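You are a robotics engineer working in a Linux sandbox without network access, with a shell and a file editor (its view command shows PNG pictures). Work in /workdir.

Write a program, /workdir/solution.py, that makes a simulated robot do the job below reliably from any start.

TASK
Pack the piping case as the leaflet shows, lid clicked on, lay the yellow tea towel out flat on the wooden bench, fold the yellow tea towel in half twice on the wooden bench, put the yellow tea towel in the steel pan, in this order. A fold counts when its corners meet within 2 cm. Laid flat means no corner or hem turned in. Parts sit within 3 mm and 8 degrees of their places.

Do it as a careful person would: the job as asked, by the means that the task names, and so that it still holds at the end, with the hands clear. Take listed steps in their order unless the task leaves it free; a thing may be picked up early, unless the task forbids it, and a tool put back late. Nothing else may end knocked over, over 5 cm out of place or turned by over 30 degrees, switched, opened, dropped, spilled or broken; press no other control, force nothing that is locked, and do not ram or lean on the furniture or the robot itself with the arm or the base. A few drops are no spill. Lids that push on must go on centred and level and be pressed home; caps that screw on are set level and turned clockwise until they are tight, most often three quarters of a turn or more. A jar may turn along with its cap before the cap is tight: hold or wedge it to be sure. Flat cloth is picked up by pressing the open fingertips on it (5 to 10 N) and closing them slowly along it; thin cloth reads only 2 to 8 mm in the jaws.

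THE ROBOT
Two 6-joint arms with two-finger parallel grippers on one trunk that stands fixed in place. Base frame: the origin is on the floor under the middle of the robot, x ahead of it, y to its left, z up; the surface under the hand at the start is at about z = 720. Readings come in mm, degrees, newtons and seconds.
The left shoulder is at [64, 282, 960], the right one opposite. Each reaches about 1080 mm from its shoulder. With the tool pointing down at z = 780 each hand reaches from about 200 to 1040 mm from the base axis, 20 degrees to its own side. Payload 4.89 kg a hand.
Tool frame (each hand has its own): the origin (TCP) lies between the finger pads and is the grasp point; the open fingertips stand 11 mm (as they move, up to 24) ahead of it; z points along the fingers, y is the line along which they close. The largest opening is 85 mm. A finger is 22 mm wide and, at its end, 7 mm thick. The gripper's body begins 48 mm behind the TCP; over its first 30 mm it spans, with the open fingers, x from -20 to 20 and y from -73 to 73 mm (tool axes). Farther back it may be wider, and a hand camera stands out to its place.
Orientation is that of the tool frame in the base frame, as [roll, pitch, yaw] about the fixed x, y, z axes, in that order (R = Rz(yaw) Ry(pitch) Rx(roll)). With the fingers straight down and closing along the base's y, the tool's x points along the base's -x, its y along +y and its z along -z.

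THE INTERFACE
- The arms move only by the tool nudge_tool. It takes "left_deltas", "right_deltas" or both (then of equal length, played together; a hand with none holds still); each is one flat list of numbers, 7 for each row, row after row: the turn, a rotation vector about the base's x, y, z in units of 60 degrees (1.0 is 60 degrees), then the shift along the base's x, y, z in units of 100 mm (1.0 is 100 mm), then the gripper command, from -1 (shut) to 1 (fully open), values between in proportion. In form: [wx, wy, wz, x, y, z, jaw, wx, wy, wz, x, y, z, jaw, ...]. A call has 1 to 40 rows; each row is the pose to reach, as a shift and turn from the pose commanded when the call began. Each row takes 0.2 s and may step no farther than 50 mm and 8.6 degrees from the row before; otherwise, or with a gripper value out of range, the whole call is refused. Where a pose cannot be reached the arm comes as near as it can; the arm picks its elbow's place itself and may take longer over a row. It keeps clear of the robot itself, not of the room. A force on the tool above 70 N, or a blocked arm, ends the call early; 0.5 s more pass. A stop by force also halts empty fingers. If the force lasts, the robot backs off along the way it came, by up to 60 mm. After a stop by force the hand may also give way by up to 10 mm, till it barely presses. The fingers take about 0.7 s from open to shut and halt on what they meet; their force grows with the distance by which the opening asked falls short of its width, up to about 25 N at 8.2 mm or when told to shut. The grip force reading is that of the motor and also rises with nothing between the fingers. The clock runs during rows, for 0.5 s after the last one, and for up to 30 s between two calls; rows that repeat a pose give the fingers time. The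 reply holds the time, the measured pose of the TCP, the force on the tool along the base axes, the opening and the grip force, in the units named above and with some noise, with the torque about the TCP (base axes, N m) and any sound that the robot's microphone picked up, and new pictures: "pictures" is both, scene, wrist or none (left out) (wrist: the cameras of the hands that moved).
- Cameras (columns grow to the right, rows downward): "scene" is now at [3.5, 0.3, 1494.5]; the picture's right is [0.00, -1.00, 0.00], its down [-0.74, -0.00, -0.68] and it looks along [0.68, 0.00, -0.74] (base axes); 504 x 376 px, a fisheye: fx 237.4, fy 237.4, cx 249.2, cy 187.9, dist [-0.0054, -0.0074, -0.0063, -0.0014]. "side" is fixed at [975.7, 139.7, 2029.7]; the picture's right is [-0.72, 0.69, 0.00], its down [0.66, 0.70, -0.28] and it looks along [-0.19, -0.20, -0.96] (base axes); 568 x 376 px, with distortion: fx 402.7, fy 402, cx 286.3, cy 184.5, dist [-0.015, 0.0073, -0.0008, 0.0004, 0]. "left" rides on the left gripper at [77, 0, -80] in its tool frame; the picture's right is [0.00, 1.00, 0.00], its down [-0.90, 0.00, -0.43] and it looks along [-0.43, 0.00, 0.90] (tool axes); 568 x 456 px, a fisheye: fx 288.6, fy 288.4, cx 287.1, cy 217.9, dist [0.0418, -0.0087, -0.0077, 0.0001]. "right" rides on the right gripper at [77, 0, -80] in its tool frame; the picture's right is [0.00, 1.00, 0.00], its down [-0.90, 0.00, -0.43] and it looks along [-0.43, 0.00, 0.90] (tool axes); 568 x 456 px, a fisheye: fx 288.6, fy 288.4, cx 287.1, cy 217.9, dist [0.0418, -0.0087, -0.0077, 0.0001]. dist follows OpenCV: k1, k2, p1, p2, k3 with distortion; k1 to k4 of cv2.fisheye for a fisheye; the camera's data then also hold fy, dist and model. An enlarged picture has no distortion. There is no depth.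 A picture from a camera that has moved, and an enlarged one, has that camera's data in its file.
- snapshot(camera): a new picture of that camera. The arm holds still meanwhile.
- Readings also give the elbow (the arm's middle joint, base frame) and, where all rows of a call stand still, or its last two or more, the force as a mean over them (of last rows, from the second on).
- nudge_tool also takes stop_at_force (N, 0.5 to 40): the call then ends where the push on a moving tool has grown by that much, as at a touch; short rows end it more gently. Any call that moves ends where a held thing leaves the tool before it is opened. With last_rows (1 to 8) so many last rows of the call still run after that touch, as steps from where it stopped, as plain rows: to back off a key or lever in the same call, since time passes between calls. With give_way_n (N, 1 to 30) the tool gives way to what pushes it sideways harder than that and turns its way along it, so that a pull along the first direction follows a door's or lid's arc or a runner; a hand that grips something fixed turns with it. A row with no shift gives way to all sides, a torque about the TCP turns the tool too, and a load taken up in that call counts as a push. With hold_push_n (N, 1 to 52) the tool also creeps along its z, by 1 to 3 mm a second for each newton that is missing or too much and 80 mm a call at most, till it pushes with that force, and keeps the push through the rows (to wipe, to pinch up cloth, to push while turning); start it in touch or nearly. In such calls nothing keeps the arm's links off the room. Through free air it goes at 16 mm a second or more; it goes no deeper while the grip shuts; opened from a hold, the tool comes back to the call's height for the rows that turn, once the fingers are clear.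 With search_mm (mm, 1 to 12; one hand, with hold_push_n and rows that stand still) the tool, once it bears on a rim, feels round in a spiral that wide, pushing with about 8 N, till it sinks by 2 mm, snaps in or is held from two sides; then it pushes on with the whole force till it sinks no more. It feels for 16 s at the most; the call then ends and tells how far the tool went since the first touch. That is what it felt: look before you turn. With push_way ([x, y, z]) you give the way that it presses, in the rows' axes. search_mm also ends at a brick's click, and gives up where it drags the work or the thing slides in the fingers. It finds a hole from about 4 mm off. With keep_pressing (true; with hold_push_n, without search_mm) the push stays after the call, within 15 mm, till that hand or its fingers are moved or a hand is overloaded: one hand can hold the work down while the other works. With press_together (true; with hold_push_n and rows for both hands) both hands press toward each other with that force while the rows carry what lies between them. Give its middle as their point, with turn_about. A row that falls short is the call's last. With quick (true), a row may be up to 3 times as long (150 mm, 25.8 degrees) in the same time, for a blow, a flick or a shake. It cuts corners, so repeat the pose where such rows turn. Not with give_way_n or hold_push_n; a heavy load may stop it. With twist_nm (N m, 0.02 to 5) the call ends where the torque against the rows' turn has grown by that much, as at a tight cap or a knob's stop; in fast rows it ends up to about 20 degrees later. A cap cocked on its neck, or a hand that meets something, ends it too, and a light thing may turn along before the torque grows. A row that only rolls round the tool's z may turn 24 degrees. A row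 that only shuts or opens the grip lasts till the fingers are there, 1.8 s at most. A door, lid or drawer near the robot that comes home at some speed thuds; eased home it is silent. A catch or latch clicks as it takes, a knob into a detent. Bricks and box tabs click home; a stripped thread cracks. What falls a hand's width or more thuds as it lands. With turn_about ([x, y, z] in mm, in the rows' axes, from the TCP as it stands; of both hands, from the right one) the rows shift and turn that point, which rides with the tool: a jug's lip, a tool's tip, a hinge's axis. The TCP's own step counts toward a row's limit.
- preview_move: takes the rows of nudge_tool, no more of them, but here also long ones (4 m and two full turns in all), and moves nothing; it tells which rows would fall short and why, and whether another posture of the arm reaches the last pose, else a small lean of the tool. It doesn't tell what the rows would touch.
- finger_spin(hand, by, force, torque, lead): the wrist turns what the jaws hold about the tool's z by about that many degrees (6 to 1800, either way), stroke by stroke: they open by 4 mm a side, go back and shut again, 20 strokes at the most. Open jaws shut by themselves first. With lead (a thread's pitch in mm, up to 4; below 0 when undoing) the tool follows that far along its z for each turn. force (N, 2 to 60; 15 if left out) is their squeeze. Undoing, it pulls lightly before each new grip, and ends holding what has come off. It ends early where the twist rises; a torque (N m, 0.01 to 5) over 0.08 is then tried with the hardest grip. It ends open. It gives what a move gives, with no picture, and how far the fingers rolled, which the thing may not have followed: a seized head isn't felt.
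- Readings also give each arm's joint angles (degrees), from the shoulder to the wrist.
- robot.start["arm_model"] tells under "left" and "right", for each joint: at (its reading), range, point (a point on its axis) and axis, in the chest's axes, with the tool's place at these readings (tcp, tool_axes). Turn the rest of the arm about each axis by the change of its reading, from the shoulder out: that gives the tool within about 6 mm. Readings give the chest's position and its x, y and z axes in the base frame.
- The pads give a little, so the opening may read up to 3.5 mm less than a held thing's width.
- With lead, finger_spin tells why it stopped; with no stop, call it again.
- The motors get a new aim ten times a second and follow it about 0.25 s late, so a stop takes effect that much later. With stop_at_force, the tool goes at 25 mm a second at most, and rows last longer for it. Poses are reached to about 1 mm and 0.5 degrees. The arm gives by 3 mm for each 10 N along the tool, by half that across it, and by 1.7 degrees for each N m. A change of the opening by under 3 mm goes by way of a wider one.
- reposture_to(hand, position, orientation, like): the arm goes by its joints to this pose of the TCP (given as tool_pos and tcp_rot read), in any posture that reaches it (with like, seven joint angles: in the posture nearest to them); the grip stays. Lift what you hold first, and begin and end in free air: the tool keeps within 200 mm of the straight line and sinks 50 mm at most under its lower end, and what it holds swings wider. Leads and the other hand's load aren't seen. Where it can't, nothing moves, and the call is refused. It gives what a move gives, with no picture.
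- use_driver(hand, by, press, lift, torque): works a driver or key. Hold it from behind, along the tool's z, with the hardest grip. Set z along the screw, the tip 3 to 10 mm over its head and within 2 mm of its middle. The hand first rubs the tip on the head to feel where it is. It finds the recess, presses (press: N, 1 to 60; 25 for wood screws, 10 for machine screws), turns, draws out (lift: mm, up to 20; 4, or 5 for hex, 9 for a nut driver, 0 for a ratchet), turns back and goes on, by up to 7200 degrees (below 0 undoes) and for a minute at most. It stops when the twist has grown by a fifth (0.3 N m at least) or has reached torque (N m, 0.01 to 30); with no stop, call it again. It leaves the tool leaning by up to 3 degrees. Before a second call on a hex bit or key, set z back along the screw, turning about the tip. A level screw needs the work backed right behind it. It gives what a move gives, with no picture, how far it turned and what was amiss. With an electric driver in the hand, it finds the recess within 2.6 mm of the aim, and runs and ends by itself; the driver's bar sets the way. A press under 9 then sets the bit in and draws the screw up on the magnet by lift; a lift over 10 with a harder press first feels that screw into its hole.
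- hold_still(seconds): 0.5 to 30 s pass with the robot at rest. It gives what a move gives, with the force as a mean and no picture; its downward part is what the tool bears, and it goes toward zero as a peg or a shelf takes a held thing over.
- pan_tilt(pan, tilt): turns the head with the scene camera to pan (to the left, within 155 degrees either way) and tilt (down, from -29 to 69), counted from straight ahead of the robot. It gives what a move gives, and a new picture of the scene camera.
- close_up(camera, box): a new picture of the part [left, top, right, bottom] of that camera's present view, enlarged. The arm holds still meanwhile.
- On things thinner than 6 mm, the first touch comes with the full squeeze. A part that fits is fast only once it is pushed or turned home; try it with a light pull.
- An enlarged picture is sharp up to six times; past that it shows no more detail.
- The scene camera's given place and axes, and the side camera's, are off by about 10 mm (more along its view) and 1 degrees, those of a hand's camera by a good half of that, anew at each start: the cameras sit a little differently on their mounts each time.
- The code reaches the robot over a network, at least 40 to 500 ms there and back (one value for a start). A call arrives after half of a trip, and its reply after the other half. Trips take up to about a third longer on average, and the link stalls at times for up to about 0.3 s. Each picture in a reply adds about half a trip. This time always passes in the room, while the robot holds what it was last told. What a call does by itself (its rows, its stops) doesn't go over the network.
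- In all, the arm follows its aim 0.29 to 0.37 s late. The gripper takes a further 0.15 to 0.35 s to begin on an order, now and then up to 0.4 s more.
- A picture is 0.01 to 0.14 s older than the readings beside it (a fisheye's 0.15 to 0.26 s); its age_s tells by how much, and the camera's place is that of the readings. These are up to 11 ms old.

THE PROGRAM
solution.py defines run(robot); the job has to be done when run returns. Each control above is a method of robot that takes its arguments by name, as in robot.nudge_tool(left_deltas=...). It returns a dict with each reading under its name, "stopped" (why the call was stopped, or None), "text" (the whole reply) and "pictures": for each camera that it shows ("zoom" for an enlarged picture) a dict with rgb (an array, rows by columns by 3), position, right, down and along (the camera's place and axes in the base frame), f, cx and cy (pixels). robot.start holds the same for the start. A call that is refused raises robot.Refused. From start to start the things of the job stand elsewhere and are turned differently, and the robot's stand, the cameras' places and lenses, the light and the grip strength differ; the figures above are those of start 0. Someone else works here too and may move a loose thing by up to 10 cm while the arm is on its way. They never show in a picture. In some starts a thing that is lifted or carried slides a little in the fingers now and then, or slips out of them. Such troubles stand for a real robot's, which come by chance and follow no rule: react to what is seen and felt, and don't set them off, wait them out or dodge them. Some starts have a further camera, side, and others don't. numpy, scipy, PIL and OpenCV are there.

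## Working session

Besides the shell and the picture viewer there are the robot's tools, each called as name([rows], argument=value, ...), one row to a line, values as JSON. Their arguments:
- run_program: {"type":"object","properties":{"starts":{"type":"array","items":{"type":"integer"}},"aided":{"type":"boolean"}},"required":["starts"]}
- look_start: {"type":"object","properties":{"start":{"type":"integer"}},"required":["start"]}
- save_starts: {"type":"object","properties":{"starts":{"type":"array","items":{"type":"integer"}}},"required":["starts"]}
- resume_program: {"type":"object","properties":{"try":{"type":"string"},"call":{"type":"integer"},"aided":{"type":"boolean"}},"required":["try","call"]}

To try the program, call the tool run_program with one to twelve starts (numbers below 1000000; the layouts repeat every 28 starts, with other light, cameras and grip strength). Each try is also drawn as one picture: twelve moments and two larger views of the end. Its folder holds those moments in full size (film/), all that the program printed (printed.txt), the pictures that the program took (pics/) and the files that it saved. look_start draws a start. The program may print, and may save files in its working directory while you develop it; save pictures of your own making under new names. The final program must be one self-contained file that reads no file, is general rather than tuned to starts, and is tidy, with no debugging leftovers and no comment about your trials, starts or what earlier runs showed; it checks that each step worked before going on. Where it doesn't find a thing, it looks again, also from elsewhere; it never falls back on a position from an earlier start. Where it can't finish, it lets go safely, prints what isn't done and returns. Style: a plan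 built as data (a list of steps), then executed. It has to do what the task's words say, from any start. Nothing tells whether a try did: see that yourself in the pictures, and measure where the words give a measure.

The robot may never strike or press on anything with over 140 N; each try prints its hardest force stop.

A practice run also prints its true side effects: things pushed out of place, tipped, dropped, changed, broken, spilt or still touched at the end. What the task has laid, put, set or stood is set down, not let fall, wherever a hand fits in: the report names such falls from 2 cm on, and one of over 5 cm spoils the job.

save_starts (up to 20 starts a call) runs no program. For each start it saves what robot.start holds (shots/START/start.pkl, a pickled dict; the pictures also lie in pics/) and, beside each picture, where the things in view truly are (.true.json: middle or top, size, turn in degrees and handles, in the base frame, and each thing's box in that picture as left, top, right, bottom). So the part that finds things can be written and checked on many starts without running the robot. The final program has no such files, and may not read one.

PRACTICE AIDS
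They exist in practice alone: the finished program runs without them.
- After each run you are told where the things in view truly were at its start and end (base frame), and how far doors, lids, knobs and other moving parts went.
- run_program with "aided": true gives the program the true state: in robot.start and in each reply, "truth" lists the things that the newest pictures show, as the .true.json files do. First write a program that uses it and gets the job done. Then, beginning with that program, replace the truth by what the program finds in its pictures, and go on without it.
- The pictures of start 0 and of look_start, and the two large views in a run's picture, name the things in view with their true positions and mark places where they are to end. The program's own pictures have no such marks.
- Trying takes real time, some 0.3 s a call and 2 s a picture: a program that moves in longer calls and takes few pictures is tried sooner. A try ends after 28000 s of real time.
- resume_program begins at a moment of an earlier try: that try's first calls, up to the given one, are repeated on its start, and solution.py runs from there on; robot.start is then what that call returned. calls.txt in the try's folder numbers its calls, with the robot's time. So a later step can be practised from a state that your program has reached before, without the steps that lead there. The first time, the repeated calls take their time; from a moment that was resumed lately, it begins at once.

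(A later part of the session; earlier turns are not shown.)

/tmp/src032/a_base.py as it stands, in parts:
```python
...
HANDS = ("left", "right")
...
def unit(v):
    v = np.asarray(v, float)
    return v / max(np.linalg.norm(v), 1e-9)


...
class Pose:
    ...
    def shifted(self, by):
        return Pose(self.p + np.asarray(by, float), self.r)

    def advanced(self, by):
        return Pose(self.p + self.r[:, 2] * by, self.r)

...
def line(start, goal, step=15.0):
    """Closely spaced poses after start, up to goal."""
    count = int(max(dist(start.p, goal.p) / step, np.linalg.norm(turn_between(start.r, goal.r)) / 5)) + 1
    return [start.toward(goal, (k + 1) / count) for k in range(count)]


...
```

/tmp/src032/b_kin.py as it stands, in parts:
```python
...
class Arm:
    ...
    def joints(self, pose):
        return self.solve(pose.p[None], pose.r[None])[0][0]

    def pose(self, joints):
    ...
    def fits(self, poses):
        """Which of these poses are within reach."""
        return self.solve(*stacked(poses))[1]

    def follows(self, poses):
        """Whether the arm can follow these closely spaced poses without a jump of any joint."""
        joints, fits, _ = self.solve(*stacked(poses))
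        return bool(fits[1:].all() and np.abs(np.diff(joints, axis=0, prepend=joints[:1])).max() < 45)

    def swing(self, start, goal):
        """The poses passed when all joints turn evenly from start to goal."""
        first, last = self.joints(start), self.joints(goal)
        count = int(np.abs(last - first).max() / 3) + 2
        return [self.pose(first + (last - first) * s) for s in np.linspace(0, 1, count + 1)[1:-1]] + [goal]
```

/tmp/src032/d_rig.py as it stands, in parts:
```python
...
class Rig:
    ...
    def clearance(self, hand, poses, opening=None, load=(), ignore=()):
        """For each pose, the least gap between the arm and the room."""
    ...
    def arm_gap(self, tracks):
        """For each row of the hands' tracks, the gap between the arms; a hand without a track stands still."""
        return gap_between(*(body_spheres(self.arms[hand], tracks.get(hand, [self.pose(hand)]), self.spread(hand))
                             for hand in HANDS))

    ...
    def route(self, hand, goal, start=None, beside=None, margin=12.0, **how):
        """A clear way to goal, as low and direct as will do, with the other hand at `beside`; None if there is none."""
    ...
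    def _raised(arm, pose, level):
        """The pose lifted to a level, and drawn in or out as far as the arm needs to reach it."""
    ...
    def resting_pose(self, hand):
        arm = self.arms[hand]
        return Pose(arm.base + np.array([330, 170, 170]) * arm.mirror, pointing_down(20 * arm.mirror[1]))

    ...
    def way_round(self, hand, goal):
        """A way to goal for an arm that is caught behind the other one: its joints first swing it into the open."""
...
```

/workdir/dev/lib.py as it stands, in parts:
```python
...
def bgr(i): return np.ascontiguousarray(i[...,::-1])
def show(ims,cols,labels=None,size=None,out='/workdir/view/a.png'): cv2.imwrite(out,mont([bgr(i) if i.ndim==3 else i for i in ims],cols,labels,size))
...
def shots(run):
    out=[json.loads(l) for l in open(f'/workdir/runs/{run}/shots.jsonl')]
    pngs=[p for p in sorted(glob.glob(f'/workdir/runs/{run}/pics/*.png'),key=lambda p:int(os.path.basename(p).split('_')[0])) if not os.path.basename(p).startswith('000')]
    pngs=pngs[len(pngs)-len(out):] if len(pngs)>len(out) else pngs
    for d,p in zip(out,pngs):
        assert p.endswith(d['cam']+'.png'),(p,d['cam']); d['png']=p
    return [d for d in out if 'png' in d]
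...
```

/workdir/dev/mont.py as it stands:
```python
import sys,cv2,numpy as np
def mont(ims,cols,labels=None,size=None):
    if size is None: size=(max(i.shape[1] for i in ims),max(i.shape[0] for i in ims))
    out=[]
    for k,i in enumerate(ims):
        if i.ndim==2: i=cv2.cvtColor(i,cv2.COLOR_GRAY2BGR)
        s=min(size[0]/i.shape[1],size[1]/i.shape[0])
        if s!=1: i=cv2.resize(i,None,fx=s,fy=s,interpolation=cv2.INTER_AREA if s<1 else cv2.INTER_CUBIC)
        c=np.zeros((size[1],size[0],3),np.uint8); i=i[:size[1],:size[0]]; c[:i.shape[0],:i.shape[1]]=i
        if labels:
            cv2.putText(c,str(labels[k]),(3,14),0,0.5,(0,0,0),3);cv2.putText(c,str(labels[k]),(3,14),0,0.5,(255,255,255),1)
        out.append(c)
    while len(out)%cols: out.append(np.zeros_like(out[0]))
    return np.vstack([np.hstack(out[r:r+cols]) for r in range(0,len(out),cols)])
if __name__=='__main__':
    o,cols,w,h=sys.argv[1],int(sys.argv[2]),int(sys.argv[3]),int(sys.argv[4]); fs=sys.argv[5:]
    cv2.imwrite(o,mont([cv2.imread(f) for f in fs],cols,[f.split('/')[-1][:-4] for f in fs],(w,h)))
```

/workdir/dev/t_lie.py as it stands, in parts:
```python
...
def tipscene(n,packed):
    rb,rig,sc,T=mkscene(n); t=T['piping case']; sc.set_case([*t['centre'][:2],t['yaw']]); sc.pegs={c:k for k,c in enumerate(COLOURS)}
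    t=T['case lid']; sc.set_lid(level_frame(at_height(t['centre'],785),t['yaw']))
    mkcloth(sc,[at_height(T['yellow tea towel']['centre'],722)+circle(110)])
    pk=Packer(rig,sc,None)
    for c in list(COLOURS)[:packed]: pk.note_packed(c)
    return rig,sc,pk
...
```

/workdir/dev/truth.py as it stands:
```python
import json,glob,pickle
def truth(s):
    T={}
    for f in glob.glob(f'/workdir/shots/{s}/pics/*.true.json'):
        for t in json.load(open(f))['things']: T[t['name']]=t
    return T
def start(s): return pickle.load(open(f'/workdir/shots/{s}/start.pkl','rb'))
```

```bash
cd /workdir; cat src/i_plan.py; cat exp/rec.py exp/obs.py
```

```text
# ---------------------------------------------------------------- planning how the hands lead the cloth

HOVER = 85.0
RELEASE_OPENING = 46.0
HELD_WIDTH = 0.8
ONE_LAYER, TWO_LAYERS, FOUR_LAYERS = (1.5, 3.4), (2.85, FULL_OPENING), (3.0, FULL_OPENING)
LEANS = rotation(np.outer(np.arange(-40.0, 41.0, 10.0), [0, 1, 0]))
SKEWED_LEANS = np.vstack([turn(UP, skew) @ LEANS for skew in (0, -20, 20, -40, 40)])
TILTS = rotation([np.zeros(3)] + [heading(360 * k / count) * tilt for tilt, count in ((12, 8), (24, 12), (36, 12), (48, 12), (60, 12))
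                                  for k in range(count)])


class Unreachable(Blocked):
    """No plan was found, and nothing has moved."""


@dataclass
class Aim:
    """Where a hand's fingertips are to be. The ridge of cloth between them runs along `yaw`, out to the cloth's edge,
    and the hand leans about it by the angle `lean`.

    In a pinch with an `anchor`, the finger on that side stays where it is, on the cloth, and the other comes from beside the cloth.
    A pinch presses with `force`, and has the layers that it is meant to take if its `thickness` is in this range.
    """

    point: np.ndarray
    yaw: float
    opening: float = 0.0
    pinching: bool = False
    anchor: np.ndarray = None
    thickness: tuple = (ONE_LAYER[0], FULL_OPENING)
    lean: float = 0.0
    force: float = 7.0
    may_skew: bool = False

    @staticmethod
    def of(tool, flip):
        """The aim that a shut hand meets in this pose."""
        upright = Rotation.align_vectors([-UP], [tool.r[:, 2]])[0].as_matrix() @ tool.r
        return Aim(tool.advanced(finger_reach(0)).p, bearing(-upright[:, 0]) - flip)

    def tools(self, flip):
        """The tool poses that will do, as arrays, and a cost for each; `flip` tells on which side the camera is."""
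        wished = turn(heading(self.yaw), self.lean) @ level_frame(self.point, self.yaw + flip).r * [-1, 1, -1]
        r = wished @ (SKEWED_LEANS if self.may_skew else LEANS if self.pinching else TILTS)
        off_lean, tilt = np.degrees([np.arcsin(abs(r[:, :, 2] @ wished[:, 1])), np.arccos(np.clip(r[:, :, 2] @ wished[:, 2], -1, 1))])
        first_touch = r[:, :, 0] * np.clip(-4 * r[:, 2:, 0], -1, 1) * [8, 8, 0] * self.pinching
        lift = 11 * abs(r[:, 2, 0]) + (self.opening / 2 + 7) * abs(r[:, 2, 1])
        p = self.point - first_touch + UP * lift[:, None] - r[:, :, 2] * finger_reach(self.opening)
        if self.lean:
            return p, r, 0.12 * tilt + off_lean * (1.2 if self.opening else 0.3)
        skew = np.degrees(np.arccos(np.clip(r[:, :, 1] @ wished[:, 1], -1, 1)))
        return p, r, (tilt * (0.5 + tilt / 40) + 2 * off_lean if self.opening else 0.12 * tilt) + 3.5 * skew * self.may_skew


@dataclass
class Hang:
    """How cloth hangs from the hands. For each hand: how far to the left of the middle it is, and which way its
    ridge points, both as seen along the way in which the cloth is laid. If it is loose, it is drawn taut first."""

    holds: dict
    drop: float
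    loose: bool = False

    @staticmethod
    def pairs(span, ridge, drop, loose=False):
        """The two ways in which the hands can share a pair of holds."""
        return [Hang({"left": (side * span / 2, side * ridge), "right": (-side * span / 2, -side * ridge)}, drop, loose)
                for side in (1, -1)]

    @property
    def span(self):
        return sum(abs(left) for left, _ in self.holds.values())

    @property
    def sides(self):
        return {hand: np.sign(left) for hand, (left, _) in self.holds.items()}

    def spanning(self, span):
        return Hang({hand: (np.sign(left) * span / 2, ridge) for hand, (left, ridge) in self.holds.items()}, self.drop)

    def station(self, frame, opening=0.0, pinching=False, lean=0.0):
        return {hand: Aim(frame.to_base([0, left, 0]), bearing(frame.r[:, 0]) + ridge, opening, pinching, lean=lean * np.sign(ridge))
                for hand, (left, ridge) in self.holds.items()}

    def lifting(self, start, middle, goal):
        """Stations from the aims at the start, by way of a point over the cloth's middle, to the frame in which it hangs."""
        hands = sorted(start, key=lambda hand: self.holds[hand][0])
        across = start[hands[-1]].point - start[hands[0]].point
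        first = bearing(across) - 90 if len(hands) == 2 else start[hands[0]].yaw - self.holds[hands[0]][1]
        swing = wrap(bearing(goal.r[:, 0]) - first)
        carried = self.spanning(min(np.linalg.norm(across), self.span) - 10 * self.loose)
        clear = min(min(aim.point[2] for aim in start.values()) + 50, middle[2])
        stations = [{hand: Aim(at_height(aim.point, max(aim.point[2], clear)), aim.yaw) for hand, aim in start.items()}]
        for share in np.linspace(0, 1, int(max(abs(swing) / 28, dist(middle, goal.p) / 170)) + 2):
            holds = {hand: (left, ridge + (1 - share) * wrap(start[hand].yaw - first - ridge))
                     for hand, (left, ridge) in carried.holds.items()}
            stations.append(Hang(holds, self.drop).station(level_frame(middle + (goal.p - middle) * share, first + swing * share)))
        return stations


@dataclass
class Lay:
    """A way to lay hanging cloth down: its lower end comes to rest at the frame's origin, and the hands go along x.

    The cloth comes down `run_in` mm short of the origin, which may be beyond the bench's edge, and is drawn along from
    its first touch, lest its end be turned under. So much of it as is `heaped` is let straight down first. The hands end
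    at `height`; where that is beyond the bench, they turn `back_to` a place on it. Hands that `lean` ahead spare the layers
    of a fold the bend that shifts them. A hem that leads is set down backwards, with the fingers pointing ahead, so that
    it does not come to lie under the cloth.
    """

    frame: Pose
    cost: float
    run_in: float
    height: float
    over_edge: bool = False
    heaped: float = 0.0
    hem_leads: bool = False
    lean: float = 0.0
    back_to: float = None

    @property
    def opening(self):
        """How far the fingers open at the end."""
        return 22.0 if self.lean else RELEASE_OPENING

    def at(self, ahead, left=0.0, up=0.0, turned=0.0):
        return level_frame(self.frame.to_base([ahead, left, up]), bearing(self.frame.r[:, 0]) + turned)

    def path(self, drop):
        low, top, drop = self.height, drop * 1.06 + 16, drop - self.heaped
        end = drop - low * (0.35 + 0.65 * low / drop)
        if self.over_edge:
            meeting = (0.5 if self.hem_leads else 0.12) * drop
            down = [(-self.run_in, (drop + meeting) / 2), (-self.run_in, meeting), (0.45 * drop, 0.1 * drop + 25 * self.hem_leads)]
        else:
            down = [(-0.6 * self.run_in, drop), (0.12 * drop - 0.2 * self.run_in, 0.88 * drop), (0.45 * drop, 0.57 * drop),
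                    (min(0.8 * drop, drop - low), 0.22 * drop)]
        down = [(ahead, max(up, low)) for ahead, up in [(-self.run_in, top)] + down]
        last = [(end - 0.06 * drop, low + 0.04 * drop), (end, low)]
        if self.hem_leads:
            last = [(end, low + 32), (end - 1, low + 10), (end - 3, low), (end - 3, low)]
        if self.back_to is not None:
            last += [((end + self.back_to) / 2, low + 25), (self.back_to, low)]
        return [self.at(ahead, 0, up) for ahead, up in down + last]

    def stations(self, hang):
        *path, last = self.path(hang.drop)
        leans = [0.0] * (len(path) - 3) + [-40.0] * 3 if self.hem_leads else [0.0] + [self.lean] * (len(path) - 1)
        return [*(hang.station(frame, lean=lean) for frame, lean in zip(path, leans)),
                hang.station(last, self.opening * (self.height < 40), lean=self.lean)]

    def leaving(self, hang):
        """The station to which leaning hands draw back from the cloth."""
        back = self.path(hang.drop)[-1].shifted(self.frame.r @ turn([0, 1, 0], self.lean) @ UP * 28)
        return [hang.station(back, self.opening, lean=self.lean)] if self.lean else []


@dataclass
class Scheme:
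    """One way to take the cloth up and lay it down again. Of the `sequels`, which are stations, one has to be possible after it."""

    cost: float
    pinches: dict
    hang: Hang
    lay: Lay
    sequels: list
    at_corners: bool = False
    flips: dict = None
    lifting: dict = None
    laying: dict = None
    leaving: dict = None


class Planner:
    """Chooses how the hands tilt along their stations, so that both reach them and keep clear of all things and of each other."""

    IGNORED = ("bench", "towel")
    ROOM_GAP = 9.0

    def __init__(self, rig):
        self.rig = rig
        self.refused = {hand: [] for hand in HANDS}

    def reachable(self, hand, aim, flip):
        """Of an aim's tool poses, or of one fixed pose: those in reach, their costs and their joint angles."""
        arm, fixed = self.rig.arms[hand], isinstance(aim, Pose)
        p, r, costs = (*stacked([aim]), np.zeros(1)) if fixed else aim.tools(flip)
        joints, fits, _ = arm.solve(p, r)
        if not fixed and aim.pinching:
            fits &= arm.solve(p + UP * HOVER, r)[1]
            for tool in self.refused[hand]:
                fits &= np.linalg.norm(p - tool.p, axis=1) + 80 * np.linalg.norm(r - tool.r, axis=(1, 2)) > 45
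        spare = np.minimum(joints - arm.low, arm.high - joints)
        costs = costs + np.maximum([0, 0, 10, 0, 10, 45] - spare, 0) @ [0, 0, 1.5, 0, 0.5, 0.12]
        fits |= fixed
        return p[fits], r[fits], costs[fits], joints[fits]

    def estimate(self, stations):
        """A cost by reach alone, with each camera on the side of its own arm."""
        total = 0.0
        for hand, aim in (item for station in stations for item in station.items()):
            flip = 180 * (heading(aim.yaw) @ (aim.point - self.rig.arms[hand].base) < 0)
            total += self.reachable(hand, aim, flip)[2].min(initial=np.inf) if np.isfinite(total) else 0
        return total

    def choices(self, hand, station, flip):
        """The tool poses, costs, joint angles and spheres among which a hand can choose at a station."""
        rig = self.rig
        aim = station.get(hand) or (rig.resting_pose(hand) if rig.is_empty(hand) else rig.pose(hand))
        p, r, costs, joints = self.reachable(hand, aim, flip)
        poses = [Pose(*pose) for pose in zip(p, r)]
        if poses and isinstance(aim, Aim):
            gaps = rig.clearance(hand, poses, aim.opening, ignore=self.IGNORED)
            costs = costs + np.where(gaps > self.ROOM_GAP, np.maximum(24 - gaps, 0), np.inf)
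        keep = [k for k in np.argsort(costs)[:26] if np.isfinite(costs[k])]
        poses = [poses[k] for k in keep]
        return keep and (poses, costs[keep], joints[keep], body_spheres(rig.arms[hand], poses, getattr(aim, "opening", 0.0)))

    @staticmethod
    def gap_costs(first, second):
        (a, ra), (b, rb) = [(centres[:, radii > 15], radii[radii > 15]) for centres, radii in (first, second)]
        apart = cdist(a.reshape(-1, 3), b.reshape(-1, 3)).reshape(len(a), len(ra), len(b), len(rb))
        gaps = (apart - least_distances(ra, rb)[:, None]).min((1, 3))
        return np.where(gaps > 14, 0.5 * np.maximum(50 - gaps, 0), np.inf)

    def solve(self, layers, standing):
        """The least cost of a way through the stations' choices, and each hand's poses on it.
        Hands that are `standing` at the first station already have no choice there."""
        links, total = [], None
        for before, layer in zip([None] + layers, layers):
            costs = layer[0][1][:, None] + layer[1][1] + (self.gap_costs(layer[0][3], layer[1][3]) if before or not standing else 0)
            if before:
                steps = []
                for (old, _, old_joints, _), (new, _, new_joints, _) in zip(before, layer):
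                    old, new = stacked(old)[1], stacked(new)[1]
                    tilting, buckling = cdist(old[:, :, 2], new[:, :, 2]), abs(old[:, None, 2, 0] - new[:, 2, 0])
                    rolls = abs(old_joints[:, None, 5] - new_joints[:, 5]) < 130
                    steps.append(np.where(rolls, 10 * tilting + 30 * tilting ** 2 + 20 * buckling, np.inf))
                halfway = total[:, :, None] + steps[1]
                whole = halfway.min(1)[:, None] + steps[0][:, :, None]
                links.append((whole.argmin(0), halfway.argmin(1)))
                costs += whole.min(0)
            total = costs
            if not np.isfinite(total.min()):
                return np.inf, None
        picks = [np.unravel_index(np.argmin(total), total.shape)]
        for left, right in links[::-1]:
            picks.insert(0, (left[picks[0]], right[left[picks[0]], picks[0][1]]))
        return total.min(), {hand: [layer[k][0][pick[k]] for layer, pick in zip(layers, picks)] for k, hand in enumerate(HANDS)}

    def is_clear(self, tracks, hands):
        """Whether these hands can also pass between their stations."""
        rig = self.rig
        legs = np.max([[dist(a.p, b.p) for a, b in zip(track, track[1:])] for track in tracks.values()], 0)
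        paths = {hand: [a.toward(b, share) for a, b, leg in zip(track, track[1:], legs) for share in np.linspace(0, 1, 4 + int(leg / 25))[1:]]
                 for hand, track in tracks.items()}
        if not len(legs):
            return True
        return gap_between(*(body_spheres(rig.arms[hand], paths[hand], 0.0) for hand in HANDS)).min() > 10 and all(
            rig.arms[hand].follows(paths[hand]) and rig.clearance(hand, paths[hand], 0.0, ignore=self.IGNORED).min() > self.ROOM_GAP - 2
            for hand in hands)

    def edge_is_clear(self, stations):
        """Whether the taut edge of cloth between the hands passes over all that it could push away."""
        ends = np.array([[aim.point for aim in station.values()] for station in stations])
        edge = np.linspace(*np.linspace(ends[:-1], ends[1:], 4).transpose(2, 0, 1, 3), 14) - UP * 25
        return all(Box.distance(self.rig.things[name], edge).min() > 0 for name in ("pan", "lid", "knob", "leaflet"))

    def best_way(self, stations, flips):
        """The least cost over the flips that are still free, with the hands' poses and their flips."""
        options = {hand: [] for hand in HANDS}
        for hand in HANDS:
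            for flip in [flips.get(hand, 0)] if hand in flips or hand not in stations[0] else (0, 180):
                choices = list(itertools.takewhile(bool, (self.choices(hand, station, flip) for station in stations)))
                if len(choices) == len(stations):
                    options[hand].append((flip, choices))
        standing = all(isinstance(stations[0].get(hand), Pose) for hand in HANDS)
        ways = [(*self.solve(list(zip(left[1], right[1])), standing), dict(left=left[0], right=right[0]))
                for left, right in itertools.product(*options.values())]
        for cost, tracks, chosen in sorted(ways, key=lambda way: way[0]):
            if tracks and self.is_clear(tracks, stations[0]):
                return cost, {hand: tracks[hand] for hand in stations[0]}, {hand: chosen[hand] for hand in stations[0]}
        return np.inf, None, None

    def pinching_order(self, pinches, tracks):
        """An order, the far pinch first if that will do, in which the hands can get to their pinches; None if there is none."""
        rig = self.rig
        for order in itertools.permutations(sorted(pinches, key=lambda hand: -np.linalg.norm(pinches[hand].point))):
            places = {hand: rig.resting_pose(hand) if rig.is_empty(hand) else rig.pose(hand) for hand in HANDS}
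            for hand in order:
                if not rig.route(hand, tracks[hand][0].shifted(UP * HOVER), rig.pose(hand) if hand == order[0] else places[hand],
                                 places[other(hand)], opening=FULL_OPENING):
                    break
                places[hand] = tracks[hand][0]
            else:
                return order
        return None

    def work_out(self, scheme, middle, holding):
        """The scheme with its tracks; `holding` has the flip of each hand that holds the cloth already."""
        poses = {hand: self.rig.pose(hand) for hand in holding}
        start = {**{hand: Aim.of(poses[hand], flip) for hand, flip in holding.items()}, **scheme.pinches}
        after = min([self.best_way([sequel], {})[0] for sequel in scheme.sequels], default=0.0)
        laying = scheme.lay.stations(scheme.hang)
        lifting = [{**poses, **scheme.pinches}] + scheme.hang.lifting(start, middle, scheme.lay.path(scheme.hang.drop)[0])
        cost, tracks, flips = self.best_way(lifting + laying + scheme.lay.leaving(scheme.hang), holding) if np.isfinite(after) else (np.inf, None, None)
        order = tracks and self.pinching_order(scheme.pinches, tracks)
        if order is None:
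            return None
        marks = [0, len(lifting), len(lifting) + len(laying), None]
        lifting, laying, leaving = [{hand: track[first:last] for hand, track in tracks.items()} for first, last in zip(marks, marks[1:])]
        return replace(scheme, cost=scheme.cost + scheme.lay.cost + cost + after, flips=flips, lifting=lifting, laying=laying,
                       leaving=leaving, pinches={hand: scheme.pinches[hand] for hand in order})

    def rank(self, schemes):
        """Those of the schemes that may be in reach, the most promising first."""
        costs = []
        for scheme in schemes:
            stations = scheme.lay.stations(scheme.hang)
            costs.append(scheme.cost + scheme.lay.cost + self.estimate([scheme.pinches, *(stations[k] for k in (-1, 0, 2, -3))]))
            if len(scheme.hang.holds) == 2 and np.isfinite(costs[-1]) and not self.edge_is_clear(stations):
                costs[-1] = np.inf
            if np.isfinite(costs[-1]):
                costs[-1] += min([self.estimate([sequel]) for sequel in scheme.sequels], default=0.0)
        return [schemes[k] for k in np.argsort(costs) if np.isfinite(costs[k])]

    def choose(self, schemes, middle, holding):
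        """The best of these schemes that the arms can follow; None if there is none."""
        ranked, found, t0 = self.rank(schemes), [], time.time()
        for tried, k in enumerate(np.unique(np.geomspace(1, len(ranked), 130).astype(int)) if ranked else []):
            found += filter(None, [self.work_out(ranked[k - 1], middle, holding)])
            if len(found) * (tried + 1) >= 25:
                break
        log('  plan',len(schemes),len(ranked),ranked and tried,[round(s.cost) for s in found],round(time.time()-t0))
        return min(found, key=lambda scheme: scheme.cost, default=None)

# ======== development only: logs every call, keeps readings beside pictures
import json as _json
_LOG=[]
def log(*a):
    if not _LOG: _LOG.append(open('log.txt','a'))
    print(*a,file=_LOG[0],flush=True)
def _js(o): return o.tolist() if hasattr(o,'tolist') else str(o)
class Rec:
    def __init__(s,robot):
        s._r=robot; s.start=robot.start; s.Refused=robot.Refused; s.truth={}; s.n=0; s.tag=''; s.last=robot.start; s.t0=time.time()
        s._take(robot.start); s.f=open('shots.jsonl','a')
    def _take(s,r):
        tr=r.get('truth')
        if tr:
            for t in (tr['things'] if isinstance(tr,dict) else tr): s.truth[t['name']]=t
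        if 'left_tool_pos' in r: s.last=r
    def __getattr__(s,name):
        def call(**kw):
            t=time.time(); r=getattr(s._r,name)(**kw); s._take(r)
            if name!='preview_move': s.n+=1
            hands=[h for h in HANDS if h+'_deltas' in kw]
            odd=[f'{k}:{str(v)[:90]}' for k,v in r.items() if not k.startswith(('left_','right_','left joints','right joints','chest','head','stopped')) and k not in('text','pictures','time','truth')]
            log(f"#{s.n} t{r.get('time',0):.0f} r{time.time()-s.t0:.0f} {name[:5]}",kw.get('camera',''),*[f"{h[0]}{len(kw[h+'_deltas'])//7} {r[h+'_tool_pos']} F{r.get(h+'_mean force',r[h+'_ft_force'])} w{r[h+'_gripper_width']} g{r[h+'_finger_force']}" for h in hands],(r.get('stopped') or '')[:60],*odd)
            for cam,p in (r.get('pictures') or {}).items():
                print(_json.dumps(dict(n=s.n,cam=cam,camera=kw.get('camera',cam),tag=s.tag,pic={k:v for k,v in p.items() if k!='rgb'},reading={k:v for k,v in s.last.items() if k.startswith(('left_','right_'))},truth=s.truth),default=_js),file=s.f,flush=True)
            return r
        return call
import os,re
START=int(re.search(r'start(\d+)',os.getcwd()).group(1)) if 'start' in os.getcwd() else 0
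CAP=3300
G={}
class TimeUp(BaseException): pass
_log=log
def tlog(robot,what):
    t=robot.truth.get('yellow tea towel')
    if t:
        C=np.array(t['own_corners']); D=cdist(C,C)
        _log('TRUTH',what,'open',t['lies_open'],'top',t['top_z'],'corners',C.astype(int).tolist(),'d01,32,03,12,02,13',np.round([D[0,1],D[3,2],D[0,3],D[1,2],D[0,2],D[1,3]]).astype(int).tolist())
def peek(what):
    rig=G['rig']; robot=rig.robot; robot.tag=what; robot.truth.pop('yellow tea towel',None)
    for h in rig.opening:
        if not rig.is_empty(h): robot.snapshot(camera=h)
    tlog(robot,what); _log('  tips',np.array([rig.fingertips(h) for h in HANDS]).astype(int).tolist()); robot.tag=''
def log(*a):
    if a[0]=='PEEK': return 'rig' in G and a[1]=='laid' and peek(a[1])
    _log(*a)
_run=run
def run(robot):
    import traceback
    robot=Rec(robot); ow=ClothHands.watch; ol=Rig.look; oh=ClothHands.holds_all; om=Folder.pan_has_moved; orl=ClothHands.release
    def watch(self,place=None):
        G['rig']=self.rig; robot.tag='watch'; c=ow(self,place); tlog(robot,'watch'); robot.tag=''; return c
    def look(self,camera):
        if time.time()-robot.t0>CAP: raise TimeUp()
        return ol(self,camera)
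    def holds_all(self,hand,aim):
        robot.tag='gather'; ok=oh(self,hand,aim); tlog(robot,'gather'); _log('  tips',[self.rig.fingertips(hand).astype(int).tolist()]); robot.tag=''
        return ok
    def pan_has_moved(self,hand):
        robot.tag='overpan'; r=om(self,hand); tlog(robot,'overpan'); robot.tag=''; G['pan']=1; return r
    def release(self,hands,scheme=None):
        if G.pop('pan',0): peek('inpan')
        orl(self,hands,scheme)
    ClothHands.watch=watch; Rig.look=look; ClothHands.holds_all=holds_all; Folder.pan_has_moved=pan_has_moved; ClothHands.release=release
    try: _run(robot)
    except TimeUp: log('TIMEUP'); print('TIMEUP')
    except Exception: log(traceback.format_exc()); print('CRASH')
```

```bash
cd /workdir; ls runs | tail -14; cut -c1-200 runs/032*start205/log.txt | head -90; cat dev/t_lie.py
```

```text
031_start194
031_start195
032_start142
032_start169
032_start172
032_start173
032_start179
032_start183
032_start184
032_start189
032_start196
032_start199
032_start204
032_start205
===== find the things of the job
#1 t2 r1 nudge  l4 [303.2, 775.4, 1129.5] F[0.5, -0.1, 0.6] w85.1 g0.0 r4 [468.3, 76.3, 1129.6] F[-0.8, -0.5, -0.2] w85.4 g0.0 
#2 t4 r4 nudge  l7 [390.3, 590.5, 1130.0] F[0.2, 1.4, 0.2] w85.1 g0.0 
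#3 t7 r6 nudge  r10 [529.3, -186.7, 1050.4] F[-0.3, 0.2, -0.4] w85.4 g0.1 
#4 t0 r12 snaps right  taken:
#5 t10 r14 nudge  r9 [769.2, -188.0, 1049.2] F[0.3, -0.4, 0.3] w85.4 g0.1 
#6 t0 r15 snaps right  taken:
#7 t14 r19 nudge  r16 [390.1, -589.1, 1130.4] F[0.4, 0.3, -0.5] w85.4 g0.0 
#8 t18 r24 nudge  l17 [768.6, 202.3, 1049.5] F[-0.6, 0.1, 0.4] w85.1 g0.2 
#9 t0 r25 snaps left  taken:
#10 t22 r27 nudge  l9 [529.2, 204.7, 1050.0] F[-0.8, -1.0, 0.0] w85.1 g0.0 
#11 t0 r29 snaps left  taken:
#12 t25 r31 nudge  l12 [529.7, 572.4, 1051.0] F[0.1, -0.7, 0.2] w85.1 g0.0 
#13 t0 r32 snaps left  taken:
#14 t28 r34 nudge  l9 [769.7, 573.8, 1050.5] F[0.0, 0.8, 0.8] w85.1 g0.0 
#15 t0 r36 snaps left  taken:
  box (215.0, 275.0, 40.0) 0.78 white
#16 t34 r41 nudge  l13 [390.9, 528.4, 869.7] F[-0.2, 0.9, 0.5] w85.1 g0.1 
#17 t0 r43 snaps left  taken:
#18 t38 r46 nudge  l13 [352.6, 553.1, 956.2] F[-0.6, -0.3, 0.7] w85.1 g0.1 
#19 t0 r48 snaps left  taken:
#20 t42 r51 nudge  l13 [359.7, 613.2, 877.7] F[-0.1, -0.7, -0.6] w85.1 g0.0 
#21 t0 r52 snaps left  taken:
#22 t46 r55 nudge  l12 [389.2, 590.7, 1129.2] F[0.2, 0.2, -0.5] w85.1 g0.1 
#23 t54 r61 nudge  r36 [345.8, 516.2, 918.7] F[-0.2, 0.1, -0.1] w85.4 g0.0 
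#24 t0 r63 snaps right  taken:
  box (215.0, 275.0, 40.0) 0.84 white
  box (194.0, 106.0, 57.0) 0.98 white
  box (220.0, 240.0, 8.0) 0.7 dark_grey
===== put the brown tip on its peg
PLAN brown left 4 [ 0.  0. -1.] None None
MISSED Blocked('the right hand has no clear way back')
#25 t75 r120 nudge  l3 [389.0, 590.5, 1129.6] F[-0.09, 0.21, 0.11] w85.1 g0.2 
#26 t76 r121 nudge  l1 [389.0, 590.5, 1129.6] F[0.21, -0.12, 0.01] w85.1 g0.0 
  box (215.0, 275.0, 40.0) 0.0 pale
  box (194.0, 106.0, 57.0) 0.0 pale
  box (215.0, 275.0, 40.0) 0.0 pale
  box (194.0, 106.0, 57.0) 0.0 pale
  box (215.0, 275.0, 40.0) 0.0 pale
  box (194.0, 106.0, 57.0) 0.0 pale
FAILED Failed('the towel is not in sight')
"""python dev/t_lie.py N... : can a lying tip be dealt with? (random places in the case and round it)"""
import sys
_a=sys.argv; sys.argv=[a for a in _a if not a.isdigit()]
exec(open('/workdir/dev/t_kin.py').read())
def tipscene(n,packed):
    rb,rig,sc,T=mkscene(n); t=T['piping case']; sc.set_case([*t['centre'][:2],t['yaw']]); sc.pegs={c:k for k,c in enumerate(COLOURS)}
    t=T['case lid']; sc.set_lid(level_frame(at_height(t['centre'],785),t['yaw']))
    mkcloth(sc,[at_height(T['yellow tea towel']['centre'],722)+circle(110)])
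    pk=Packer(rig,sc,None)
    for c in list(COLOURS)[:packed]: pk.note_packed(c)
    return rig,sc,pk
TW=("towel",)
def desc(c): return 'NONE' if c is None else ('peg' if c.spot is None else 'spot')+c.hand[0]+str(round(c.cost))
def why(pk,c):
    up=Pose(np.array([0, 0, finger_reach(24) + 3]), pointing_down(0)); se=[h for h in HANDS if np.isfinite(pk.seating(h,c,up)[0])]
    return f"NONE(g{[len(pk.best_grips(h,c,31.,TW)) for h in HANDS]},se{len(se)},sp{len(pk.free_spots(c,se)) if se else 0})".replace(' ','')
if __name__=='__main__' and 'one' in _a:
    rig,sc,pk=tipscene(21,3); sc.things['blue']=resting_tip([463,600],45+12,103,728); print(desc(pk.plan('blue')))
    for h in HANDS: print(h,{k:round(v[0]) for k,v in pk.best_grips(h,'blue',()).items()})
for n in [int(a) for a in _a[1:] if a.isdigit()]:
    rng=np.random.default_rng(n); out={'case':[],'near':[]}; t0=time.time()
    for where in ['case']*6+['near']*8:
        packed=rng.integers(0,9); rig,sc,pk=tipscene(n,packed); c=list(COLOURS)[packed]
        for _ in range(5000):
            xy=sc.case.to_base([*rng.uniform(-1,1,2)*([95,50] if where=='case' else [230,330]),0])
            if (sc.support(xy)=='case')!=(where=='case') or not sc.on_bench(30)(xy): continue
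            tip=resting_tip(xy,rng.uniform(0,360),103,sc.ground(xy)); P=np.vstack([tip.corners(),tip.pose.to_base(circle(8.5,30))])
            if min(th.distance(P+UP*.5).min() for k,th in sc.things.items() if k!='towel')>0 and sc.things['towel'].plan_distance(xy)>20: break
        sc.things[c]=tip; r=pk.plan(c); out[where].append(desc(r) if r else why(pk,c))
    print(n,*out['case'],'|',*out['near'],round(time.time()-t0),flush=True)
```

```bash
cd /workdir; cat > dev/t_205.py <<'E'
import sys
sys.argv=['x']
exec(open('/workdir/dev/t_lie.py').read())
S=shots('032_start205'); d=S[-1]; print(d['n'],d['cam'])
rig,sc,pk=tipscene(9,0)
rd=dict(rig.reading); rd.update(d['reading']); rig.reading=rd; rig.robot.r=rd
for h in HANDS: print(h,rig.pose(h).p,rd[h+'_tcp_rot'],rd[h+'_joint angles'],np.round(rig.arms[h].joints(rig.pose(h))),rig.arms[h].fits([rig.pose(h)]))
print(rig.arms['right'].low,rig.arms['right'].high)
print('gap',rig.arm_gap({}),'clear',rig.clearance('right',[rig.pose('right')]))
t=time.time(); print(rig.route('right',rig.resting_pose('right')) is not None,time.time()-t); t=time.time(); print(rig.way_round('right',rig.resting_pose('right')) is not None,time.time()-t)
hand='right';arm=rig.arms[hand];start=rig.pose(hand);goal=rig.resting_pose(hand);beside=rig.pose('left')
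for (apart, aside), level in itertools.product([(0, 0), (90, 0), (60, 120), (200, 60)], rig.floor + np.array([0, 90, 130, 180, 250, 330, 420])):
    vias = []
    for end in (start, goal):
        away = (end.advanced(-150).p - beside.advanced(-150).p) * [1, 1, 0]
        detour = (unit(away) * apart + [0, aside * arm.mirror[1], 0]) * (np.linalg.norm(away) < 450)
        vias.append(rig._raised(arm, end.shifted(detour), level))
    if not all(vias): print(apart,aside,level,'novia'); continue
    path = [start] + line(start, vias[0]) + arm.swing(*vias) + line(vias[1], goal)
    print(apart,aside,level,arm.follows(path),arm.fits(path).astype(int)[:12],round(rig.clearance(hand,path).min()),round(rig.arm_gap({hand:path}).min()))
E
python dev/t_205.py; cat src/b_kin.py
```

```text
24 right
left [ 388.9  590.6 1129.6] [179.7, 0.0, -159.9] [-48.4, -20.1, 0.0, 108.3, 88.3, 90.3, -28.3] [-48. -20. 108.  88.  90. -28.] [ True]
right [345.8 516.2 918.7] [-179.9, -21.2, 72.7] [64.4, 68.7, 0.0, 22.1, 111.7, 86.9, 172.3] [ 64.  69.  22. 112.  87. 172.] [False]
[-167.  -92.   14.  -62.   18. -172.] [167. 109. 152. 269. 158. 172.]
gap [21.6] clear [52.2]
False 0.28658580780029297
False 0.30928945541381836
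0 0 720.0 False [0 0 1 1 1 1 1 1 1 1 1 1] 52 22
0 0 810.0 False [0 0 1 1 1 1 1 1 1 1 1 1] 52 22
0 0 850.0 False [0 0 1 1 1 1 1 1 1 1 1 1] 52 22
0 0 900.0 False [0 0 1 1 1 1 1 1 1 1 1 1] 52 22
0 0 970.0 False [0 0 0 1 1 1 1 1 1 1 1 1] 51 11
0 0 1050.0 False [0 0 0 0 0 0 1 1 1 1 1 1] 51 18
0 0 1140.0 False [0 0 0 0 0 1 1 1 1 1 1 1] 51 17
90 0 720.0 False [0 0 0 0 0 0 0 0 1 1 1 1] 49 -28
90 0 810.0 False [0 0 0 0 0 0 0 0 1 1 1 1] 49 -28
90 0 850.0 False [0 0 0 0 0 0 0 0 1 1 1 1] 49 -28
90 0 900.0 False [0 0 0 0 0 0 0 0 1 1 1 1] 49 -28
90 0 970.0 False [0 0 0 0 0 0 0 0 1 1 1 1] 49 -19
90 0 1050.0 False [0 0 0 0 0 0 0 0 0 0 0 1] 49 -4
90 0 1140.0 False [0 0 0 0 0 0 0 0 0 0 0 0] 49 16
60 120 720.0 True [0 1 1 1 1 1 1 1 1 1 1 1] 52 -5
60 120 810.0 True [0 1 1 1 1 1 1 1 1 1 1 1] 52 -5
60 120 850.0 True [0 1 1 1 1 1 1 1 1 1 1 1] 52 -5
60 120 900.0 True [0 1 1 1 1 1 1 1 1 1 1 1] 52 -5
60 120 970.0 True [0 1 1 1 1 1 1 1 1 1 1 1] 52 0
60 120 1050.0 False [0 0 1 1 1 1 1 1 1 1 1 1] 52 9
60 120 1140.0 False [0 0 1 1 1 1 1 1 1 1 1 1] 52 16
200 60 720.0 False [0 0 0 1 1 1 1 1 1 1 1 1] 51 -39
200 60 810.0 False [0 0 0 1 1 1 1 1 1 1 1 1] 51 -39
200 60 850.0 False [0 0 0 1 1 1 1 1 1 1 1 1] 51 -39
200 60 900.0 False [0 0 0 1 1 1 1 1 1 1 1 1] 51 -39
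200 60 970.0 False [0 0 0 1 1 1 1 1 1 1 1 1] 51 -34
200 60 1050.0 False [0 0 0 1 1 1 1 1 1 1 1 1] 51 -22
200 60 1140.0 False [0 0 0 0 1 1 1 1 1 1 1 1] 51 -5
# ---------------------------------------------------------------- the arms' kinematics

class Arm:
    """Closed-form kinematics of one arm, elbow up and wrist outward as it starts."""

    UPPER, FORE, OFFSET, WRIST, TOOL = 425.0, 392.0, 134.0, 100.0, 242.0
    JOINT_MARGIN = np.array([3.0, 3.0, 12.0, 4.0, 3.0, 3.0])
    WRIST_BEND = (18.0, 158.0)

    def __init__(self, hand, start):
        model = start["arm_model"][hand]
        self.mirror = np.array([1.0, 1.0 if hand == "left" else -1.0, 1.0])
        self.base = np.array(start["chest position"]) + model["point"][0]
        ranges = np.delete(np.array(model["range"]), 2, axis=0)
        self.low = ranges[:, 0] + self.JOINT_MARGIN
        self.high = ranges[:, 1] - self.JOINT_MARGIN
        self.low[4], self.high[4] = self.WRIST_BEND

    def solve(self, p, r):
        """For n poses: joint angles (n, 6), whether each is within reach, and the joints' places (n, 6, 3)."""
        x, z = r[:, :, 0] * self.mirror, r[:, :, 2] * self.mirror
        wrist = (p - self.base) * self.mirror - self.TOOL * z
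        span = np.maximum(np.hypot(wrist[:, 0], wrist[:, 1]), 1.0)
        swing = np.arctan2(wrist[:, 1], wrist[:, 0]) + np.arcsin(np.minimum(self.OFFSET / span, 1.0))
        out = np.stack([np.cos(swing), np.sin(swing), 0 * swing], 1)
        side = np.cross(UP, out)
        link = np.cross(z, side)
        link /= np.maximum(np.linalg.norm(link, axis=1, keepdims=True), 1e-9)
        knuckle = wrist - self.WRIST * link + self.OFFSET * side
        ahead, above = np.sum(knuckle * out, 1), knuckle[:, 2]
        cosine = (ahead ** 2 + above ** 2 - self.UPPER ** 2 - self.FORE ** 2) / (2 * self.UPPER * self.FORE)
        bend = np.arccos(np.clip(cosine, -1, 1))
        rise = np.arctan2(ahead, above) - np.arctan2(self.FORE * np.sin(bend), self.UPPER + self.FORE * np.cos(bend))
        pitch = np.degrees(rise + bend - np.arctan2(np.sum(link * out, 1), link[:, 2])) + 90
        roll = np.arctan2(np.sum(np.cross(link, x) * z, 1), -np.sum(link * x, 1))
        joints = np.stack([-np.degrees(swing), np.degrees(rise), np.degrees(bend), wrap(pitch - 104) + 104,
                           np.degrees(np.arccos(np.clip(-np.sum(z * side, 1), -1, 1))), np.degrees(roll)], 1)
        fits = np.all((joints >= self.low) & (joints <= self.high), 1) & (span > self.OFFSET + 60)
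        elbow = self.UPPER * (np.sin(rise)[:, None] * out + np.cos(rise)[:, None] * UP)
        inward = -self.OFFSET * side
        places = np.stack([inward, elbow + inward, elbow, knuckle, knuckle + inward, wrist], 1)
        return joints, fits, places * self.mirror + self.base

    def joints(self, pose):
        return self.solve(pose.p[None], pose.r[None])[0][0]

    def pose(self, joints):
        swing, rise, bend, pitch, lean, roll = joints
        out = heading(-swing)
        side = np.cross(UP, out)
        upper, fore, link = (turn(side, a) @ UP for a in (rise, rise + bend, rise + bend + 90 - pitch))
        z = turn(link, lean) @ -side
        x = turn(-z, roll) @ -link
        p = self.UPPER * upper + self.FORE * fore - self.OFFSET * side + self.WRIST * link + self.TOOL * z
        x, z = x * self.mirror, z * self.mirror
        return Pose(p * self.mirror + self.base, np.column_stack([x, np.cross(z, x), z]))

    def fits(self, poses):
        """Which of these poses are within reach."""
        return self.solve(*stacked(poses))[1]

    def follows(self, poses):
        """Whether the arm can follow these closely spaced poses without a jump of any joint."""
        joints, fits, _ = self.solve(*stacked(poses))
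        return bool(fits[1:].all() and np.abs(np.diff(joints, axis=0, prepend=joints[:1])).max() < 45)

    def swing(self, start, goal):
        """The poses passed when all joints turn evenly from start to goal."""
        first, last = self.joints(start), self.joints(goal)
        count = int(np.abs(last - first).max() / 3) + 2
        return [self.pose(first + (last - first) * s) for s in np.linspace(0, 1, count + 1)[1:-1]] + [goal]
```

```bash
cd /workdir; cat > /tmp/t1.py <<'E'
import sys
def log(*a): pass
exec(open('/workdir/dev/lib.py').read())
import re
for run in ['032_start179','032_start183','032_start142']:
    S=shots(run); T=S[6]['truth']; t=T['yellow tea towel']
    print(run,'towel',t['centre'],t['size'],t['own_corners'])
    for k,v in S[-1]['truth'].items():
        if 'tip' in k and k not in T: print('  hidden',k,[s['truth'][k].get('centre',s['truth'][k].get('top')) for s in S if k in s['truth']][0])
E
python /tmp/t1.py; grep -h -E "CORNERS|SCHEME|PINCH|TROUBLE" runs/032_start179/log.txt | head -12 | cut -c1-220;  echo; grep -h -E "CORNERS|SCHEME|PINCH|TROUBLE" runs/032_start183/log.txt | head -12| cut -c1-220; echo; grep -h -E "CORNERS|SCHEME|PINCH|TROUBLE|MISSED|PLAN" runs/032_start142/log.txt | head -40| cut -c1-220; ls runs | grep -E "start(11|15|39|43|67|71|95|99|123|127|151|155)$"
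```

```text
CORNERS [([879, -68], 9, 3.3), ([639, -52], 166, 8.0), ([678, -210], -142, 4.2), ([742, -234], -79, 5.9), ([702, -4], 95, 6.8), ([832, -196], -58, 5.0), ([646, -149], -168, 5.8)]
SCHEME 19 {'right': ([843, -74, 721], 9)} [ 216. -170.] -120  300.0 0 {'r': [0, 0, 12, 12, 12, 0, 0, 0, 0, 0, 0, 0, 0, 0, 0]}
  PINCH right 0 20.5 33.3 0 7.0
TROUBLE Missed('the fingers do not get hold of the towel')
CORNERS [([745, -145], 140, 2.4), ([741, -240], -165, 2.5)]
SCHEME 67 {'right': ([773, -169, 721], 140)} [ 325. -106.] 180  300.0 0 {'r': [0, 24, 48, 24, 12, 12, 0, 0, 0, 0, 0, 0]}
  PINCH right 0 20.9 35.8 0 7.0
TROUBLE Missed('the fingers do not get hold of the towel')
CORNERS [([812, -246], 86, 5.2), ([865, -330], 111, 4.0), ([828, -477], -170, 3.0)]
SCHEME 111 {'right': ([994, -473, 721], 0)} [ 369. -450.] -150  300.0 0 {'r': [10, 24, 48, 36, 36, 36, 24, 24, 24, 24, 12, 0, 0, 0, 0, 0]}
  PINCH right 0 21.3 31.7 0 7.0
TROUBLE Missed('the fingers do not get hold of the towel')

CORNERS [([858, 174], 34, 4.1), ([639, 67], -164, 9.0), ([886, 54], -21, 8.0), ([735, -43], -100, 6.5), ([657, 32], 47, 8.2), ([672, 130], 122, 7.9), ([685, -10], -127, 10.0)]
SCHEME 23 {'left': ([797, 134, 721], 34)} [175. 257.] 120  300.0 0 {'l': [0, 12, 24, 12, 12, 0, 0, 0, 0, 0, 0, 0, 0, 0]}
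  PINCH left 0 23.4 23.0 0 7.0
TROUBLE Missed('the fingers do not get hold of the towel')
CORNERS [([864, 165], 28, 5.1), ([637, 67], -164, 8.1), ([884, 64], -10, 6.3), ([735, -43], -97, 6.9), ([657, 32], 48, 8.1), ([684, -9], -127, 9.1), ([689, 148], 115, 6.9)]
SCHEME 19 {'left': ([673, 77, 721], -164)} [58. 60.] 180  300.0 0 {'l': [0, 12, 24, 12, 0, 0, 0, 0, 0, 0, 0, 0]}
  PINCH left 0 8.2 21.1 0 7.0
  PINCH left 1 6.9 15.4 -1 7.0
  PINCH left 2 6.6 16.0 -2 7.0
SCHEME 41 {} [286. -48.] 180  20.0 0 {'l': [0, 0, 0, 12, 24, 24, 12, 0, 0, 0, 0, 0]}
CORNERS [([479, -7], 145, 5.0), ([725, -115], -48, 1.7), ([724, 59], 51, 4.2), ([508, -76], -116, 6.0)]
SCHEME 0 {'right': ([509, -29, 721], 145)} [ 149. -273.] -90  300.0 0 {'r': [0, 0, 0, 0, 0, 0, 0, 0, 0, 0, 0, 0, 0, 0, 0]}

PLAN brown right 4 [ 0.  0. -1.] None None
PLAN pink right 69 [ 0.05 -0.3  -0.95] [ 593.40344364 -273.2170437   720.        ] -72.0
MISSED Dropped('stopped in row 4 (right hand): the held thing left the tool; the commanded pose is now the measured one')
CORNERS [([889, -309], 35, 1.5), ([742, -531], -146, 4.2), ([663, -384], -167, 6.4), ([773, -289], 86, 5.0), ([707, -474], -121, 4.2), ([682, -430], -171, 6.2)]
SCHEME 15 {'right': ([859, -330, 721], 35)} [ 191. -210.] -120  300.0 0 {'r': [0, 0, 12, 12, 0, 0, 0, 0, 0, 0, 0, 0, 0, 0, 0, 0]}
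  PINCH right 0 3.5 40.1 0 7.0
  PINCH right 1 4.1 40.1 -1 7.0
  PINCH right 2 4.0 39.9 -2 7.0
SCHEME 35 {} [125.  48.] -90  20.0 0 {'r': [0, 12, 12, 0, 0, 0, 0, 0, 0, 0, 0, 0]}
MISSED Missed('the pink tip is not where it was')
CORNERS [([588, -605], -92, 3.9), ([626, -244], 73, 0.8), ([492, -358], -172, 1.8), ([707, -336], 15, 2.7)]
SCHEME 0 {'right': ([591, -528, 721], -92)} [ 130. -247.] -90  300.0 0 {'r': [0, 0, 0, 0, 0, 0, 0, 0, 0, 0, 0, 0]}
  PINCH right 0 3.6 39.5 0 7.0
  PINCH right 1 2.9 39.7 -1 7.0
SCHEME 0 {} [133. -40.] 0  20.0 0 {'r': [0, 0, 0, 0, 0, 0, 0, 0, 0, 0, 0, 0, 0, 0]}
MISSED Missed('the pink tip is not where it was')
CORNERS [([905, -387], 22, 5.4), ([527, -461], -177, 1.2), ([570, -371], 126, 1.3), ([583, -526], -119, 3.4), ([622, -530], -70, 3.3), ([650, -356], 91, 3.3)]
SCHEME 0 {'right': ([833, -415, 721], 22)} [ 102. -245.] -120  300.0 0 {'r': [0, 0, 0, 0, 0, 0, 0, 0, 0, 0, 0, 0, 0, 0, 0, 0]}
  PINCH right 0 10.8 39.3 0 7.0
  PINCH right 1 11.9 27.9 -1 7.0
  PINCH right 2 4.0 39.6 -2 7.0
SCHEME 0 {} [133. -40.] 0  20.0 0 {'r': [0, 0, 0, 0, 0, 0, 0, 0, 0, 0, 0, 0, 0, 0, 0]}
MISSED Missed('the pink tip is not in sight')
CORNERS [([558, -519], -134, 1.0), ([526, -389], 153, 1.1), ([594, -325], 117, 1.2)]
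SCHEME 0 {'right': ([583, -492, 721], -134)} [  99. -232.] -120  300.0 0 {'r': [0, 0, 0, 0, 0, 0, 0, 0, 0, 0, 0, 0]}
  PINCH right 0 2.6 39.6 0 7.0
SCHEME 2 {} [157. -24.] 0  20.0 0 {'r': [0, 0, 0, 0, 0, 0, 0, 0, 0, 0, 0, 0, 0, 0, 0]}
MISSED Missed('the pink tip is not where it was')
CORNERS [([900, -387], 3, 4.2), ([545, -453], -121, 3.3), ([534, -408], 166, 3.9), ([800, -316], 72, 2.3), ([596, -344], 104, 3.3), ([681, -491], -92, 3.1)]
SCHEME 0 {'right': ([859, -389, 721], 3)} [125. 186.] 120  300.0 0 {'r': [0, 0, 0, 0, 0, 0, 0, 0, 0, 0, 0, 0, 0, 0, 0]}
  PINCH right 0 14.4 34.2 0 7.0
  PINCH right 1 3.4 40.0 -1 7.0
  PINCH right 2 2.4 25.8 -2 7.0
SCHEME 0 {} [149. -48.] 0  20.0 0 {'r': [0, 0, 0, 0, 0, 0, 0, 0, 0, 0, 0, 0, 0, 0, 0]}
MISSED Missed('the pink tip is not where it was')
CORNERS [([890, -421], 1, 4.7), ([516, -340], 153, 2.0), ([556, -447], -148, 3.1), ([689, -500], -97, 2.3), ([747, -349], 95, 3.3)]
SCHEME 0 {'right': ([841, -421, 721], 1)} [104. 173.] 120  300.0 0 {'r': [0, 0, 0, 0, 0, 0, 0, 0, 0, 0, 0, 0, 0, 0, 0]}
  PINCH right 0 3.2 39.2 0 7.0
SCHEME 0 {} [133. -40.] 0  20.0 0 {'r': [0, 0, 0, 0, 0, 0, 0, 0, 0, 0, 0, 0, 0, 0, 0]}
MISSED Missed('the pink tip is not in sight')
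008_start11
010_start11
023_start39
023_start43
024_start71Traceback (most recent call last):
  File "/tmp/t1.py", line 7, in <module>
    print(run,'towel',t['centre'],t['size'],t['own_corners'])
                                  ~^^^^^^^^
KeyError: 'size'
```

```bash
cd /workdir; cat > /tmp/t1.py <<'E'
import sys
def log(*a): pass
exec(open('/workdir/dev/lib.py').read())
for run in ['032_start179','032_start183']:
    S=shots(run); T=S[6]['truth']; t=T['yellow tea towel']
    print(run,'towel',{k:v for k,v in t.items() if k!='box'})
    for k,v in S[-1]['truth'].items():
        if 'tip' in k and k not in T: print('  hidden',k,[s['truth'][k].get('centre',s['truth'][k].get('top')) for s in S if k in s['truth']][0])
    print([k for k in T if 'tip' in k])
show([bgr(cv2.imread(shots(r)[k]['png'])) for r,ks in (('032_start179',(0,1,2)),('032_start183',(1,2,3))) for k in ks],3)
E
python /tmp/t1.py
```

```text
032_start179 towel {'name': 'yellow tea towel', 'centre': [736.0, -108.0, 743.0], 'corners': [[682.0, -211.0, 729.0], [830.0, -195.0, 731.0], [865.0, -39.0, 721.0], [649.0, -48.0, 752.0]], 'top_z': 788.0, 'own_corners': [[729.0, -58.0, 721.0], [646.0, -151.0, 721.0], [735.0, -236.0, 721.0], [865.0, -39.0, 721.0]], 'lies_open': 0.29}
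  hidden teal piping tip [885.0, -298.0, 1068.0]
['red piping tip', 'orange piping tip', 'yellow piping tip', 'green piping tip', 'blue piping tip', 'purple piping tip', 'pink piping tip', 'brown piping tip']
032_start183 towel {'name': 'yellow tea towel', 'centre': [745.0, 63.0, 744.0], 'corners': [[642.0, 86.0, 747.0], [732.0, -44.0, 722.0], [877.0, 60.0, 742.0], [848.0, 172.0, 748.0]], 'top_z': 791.0, 'own_corners': [[720.0, 100.0, 722.0], [669.0, 11.0, 742.0], [715.0, -3.0, 746.0], [849.0, 156.0, 721.0]], 'lies_open': 0.26}
  hidden green piping tip [671.0, 14.0, 732.0]
['red piping tip', 'orange piping tip', 'yellow piping tip', 'teal piping tip', 'blue piping tip', 'purple piping tip', 'pink piping tip', 'brown piping tip']
```

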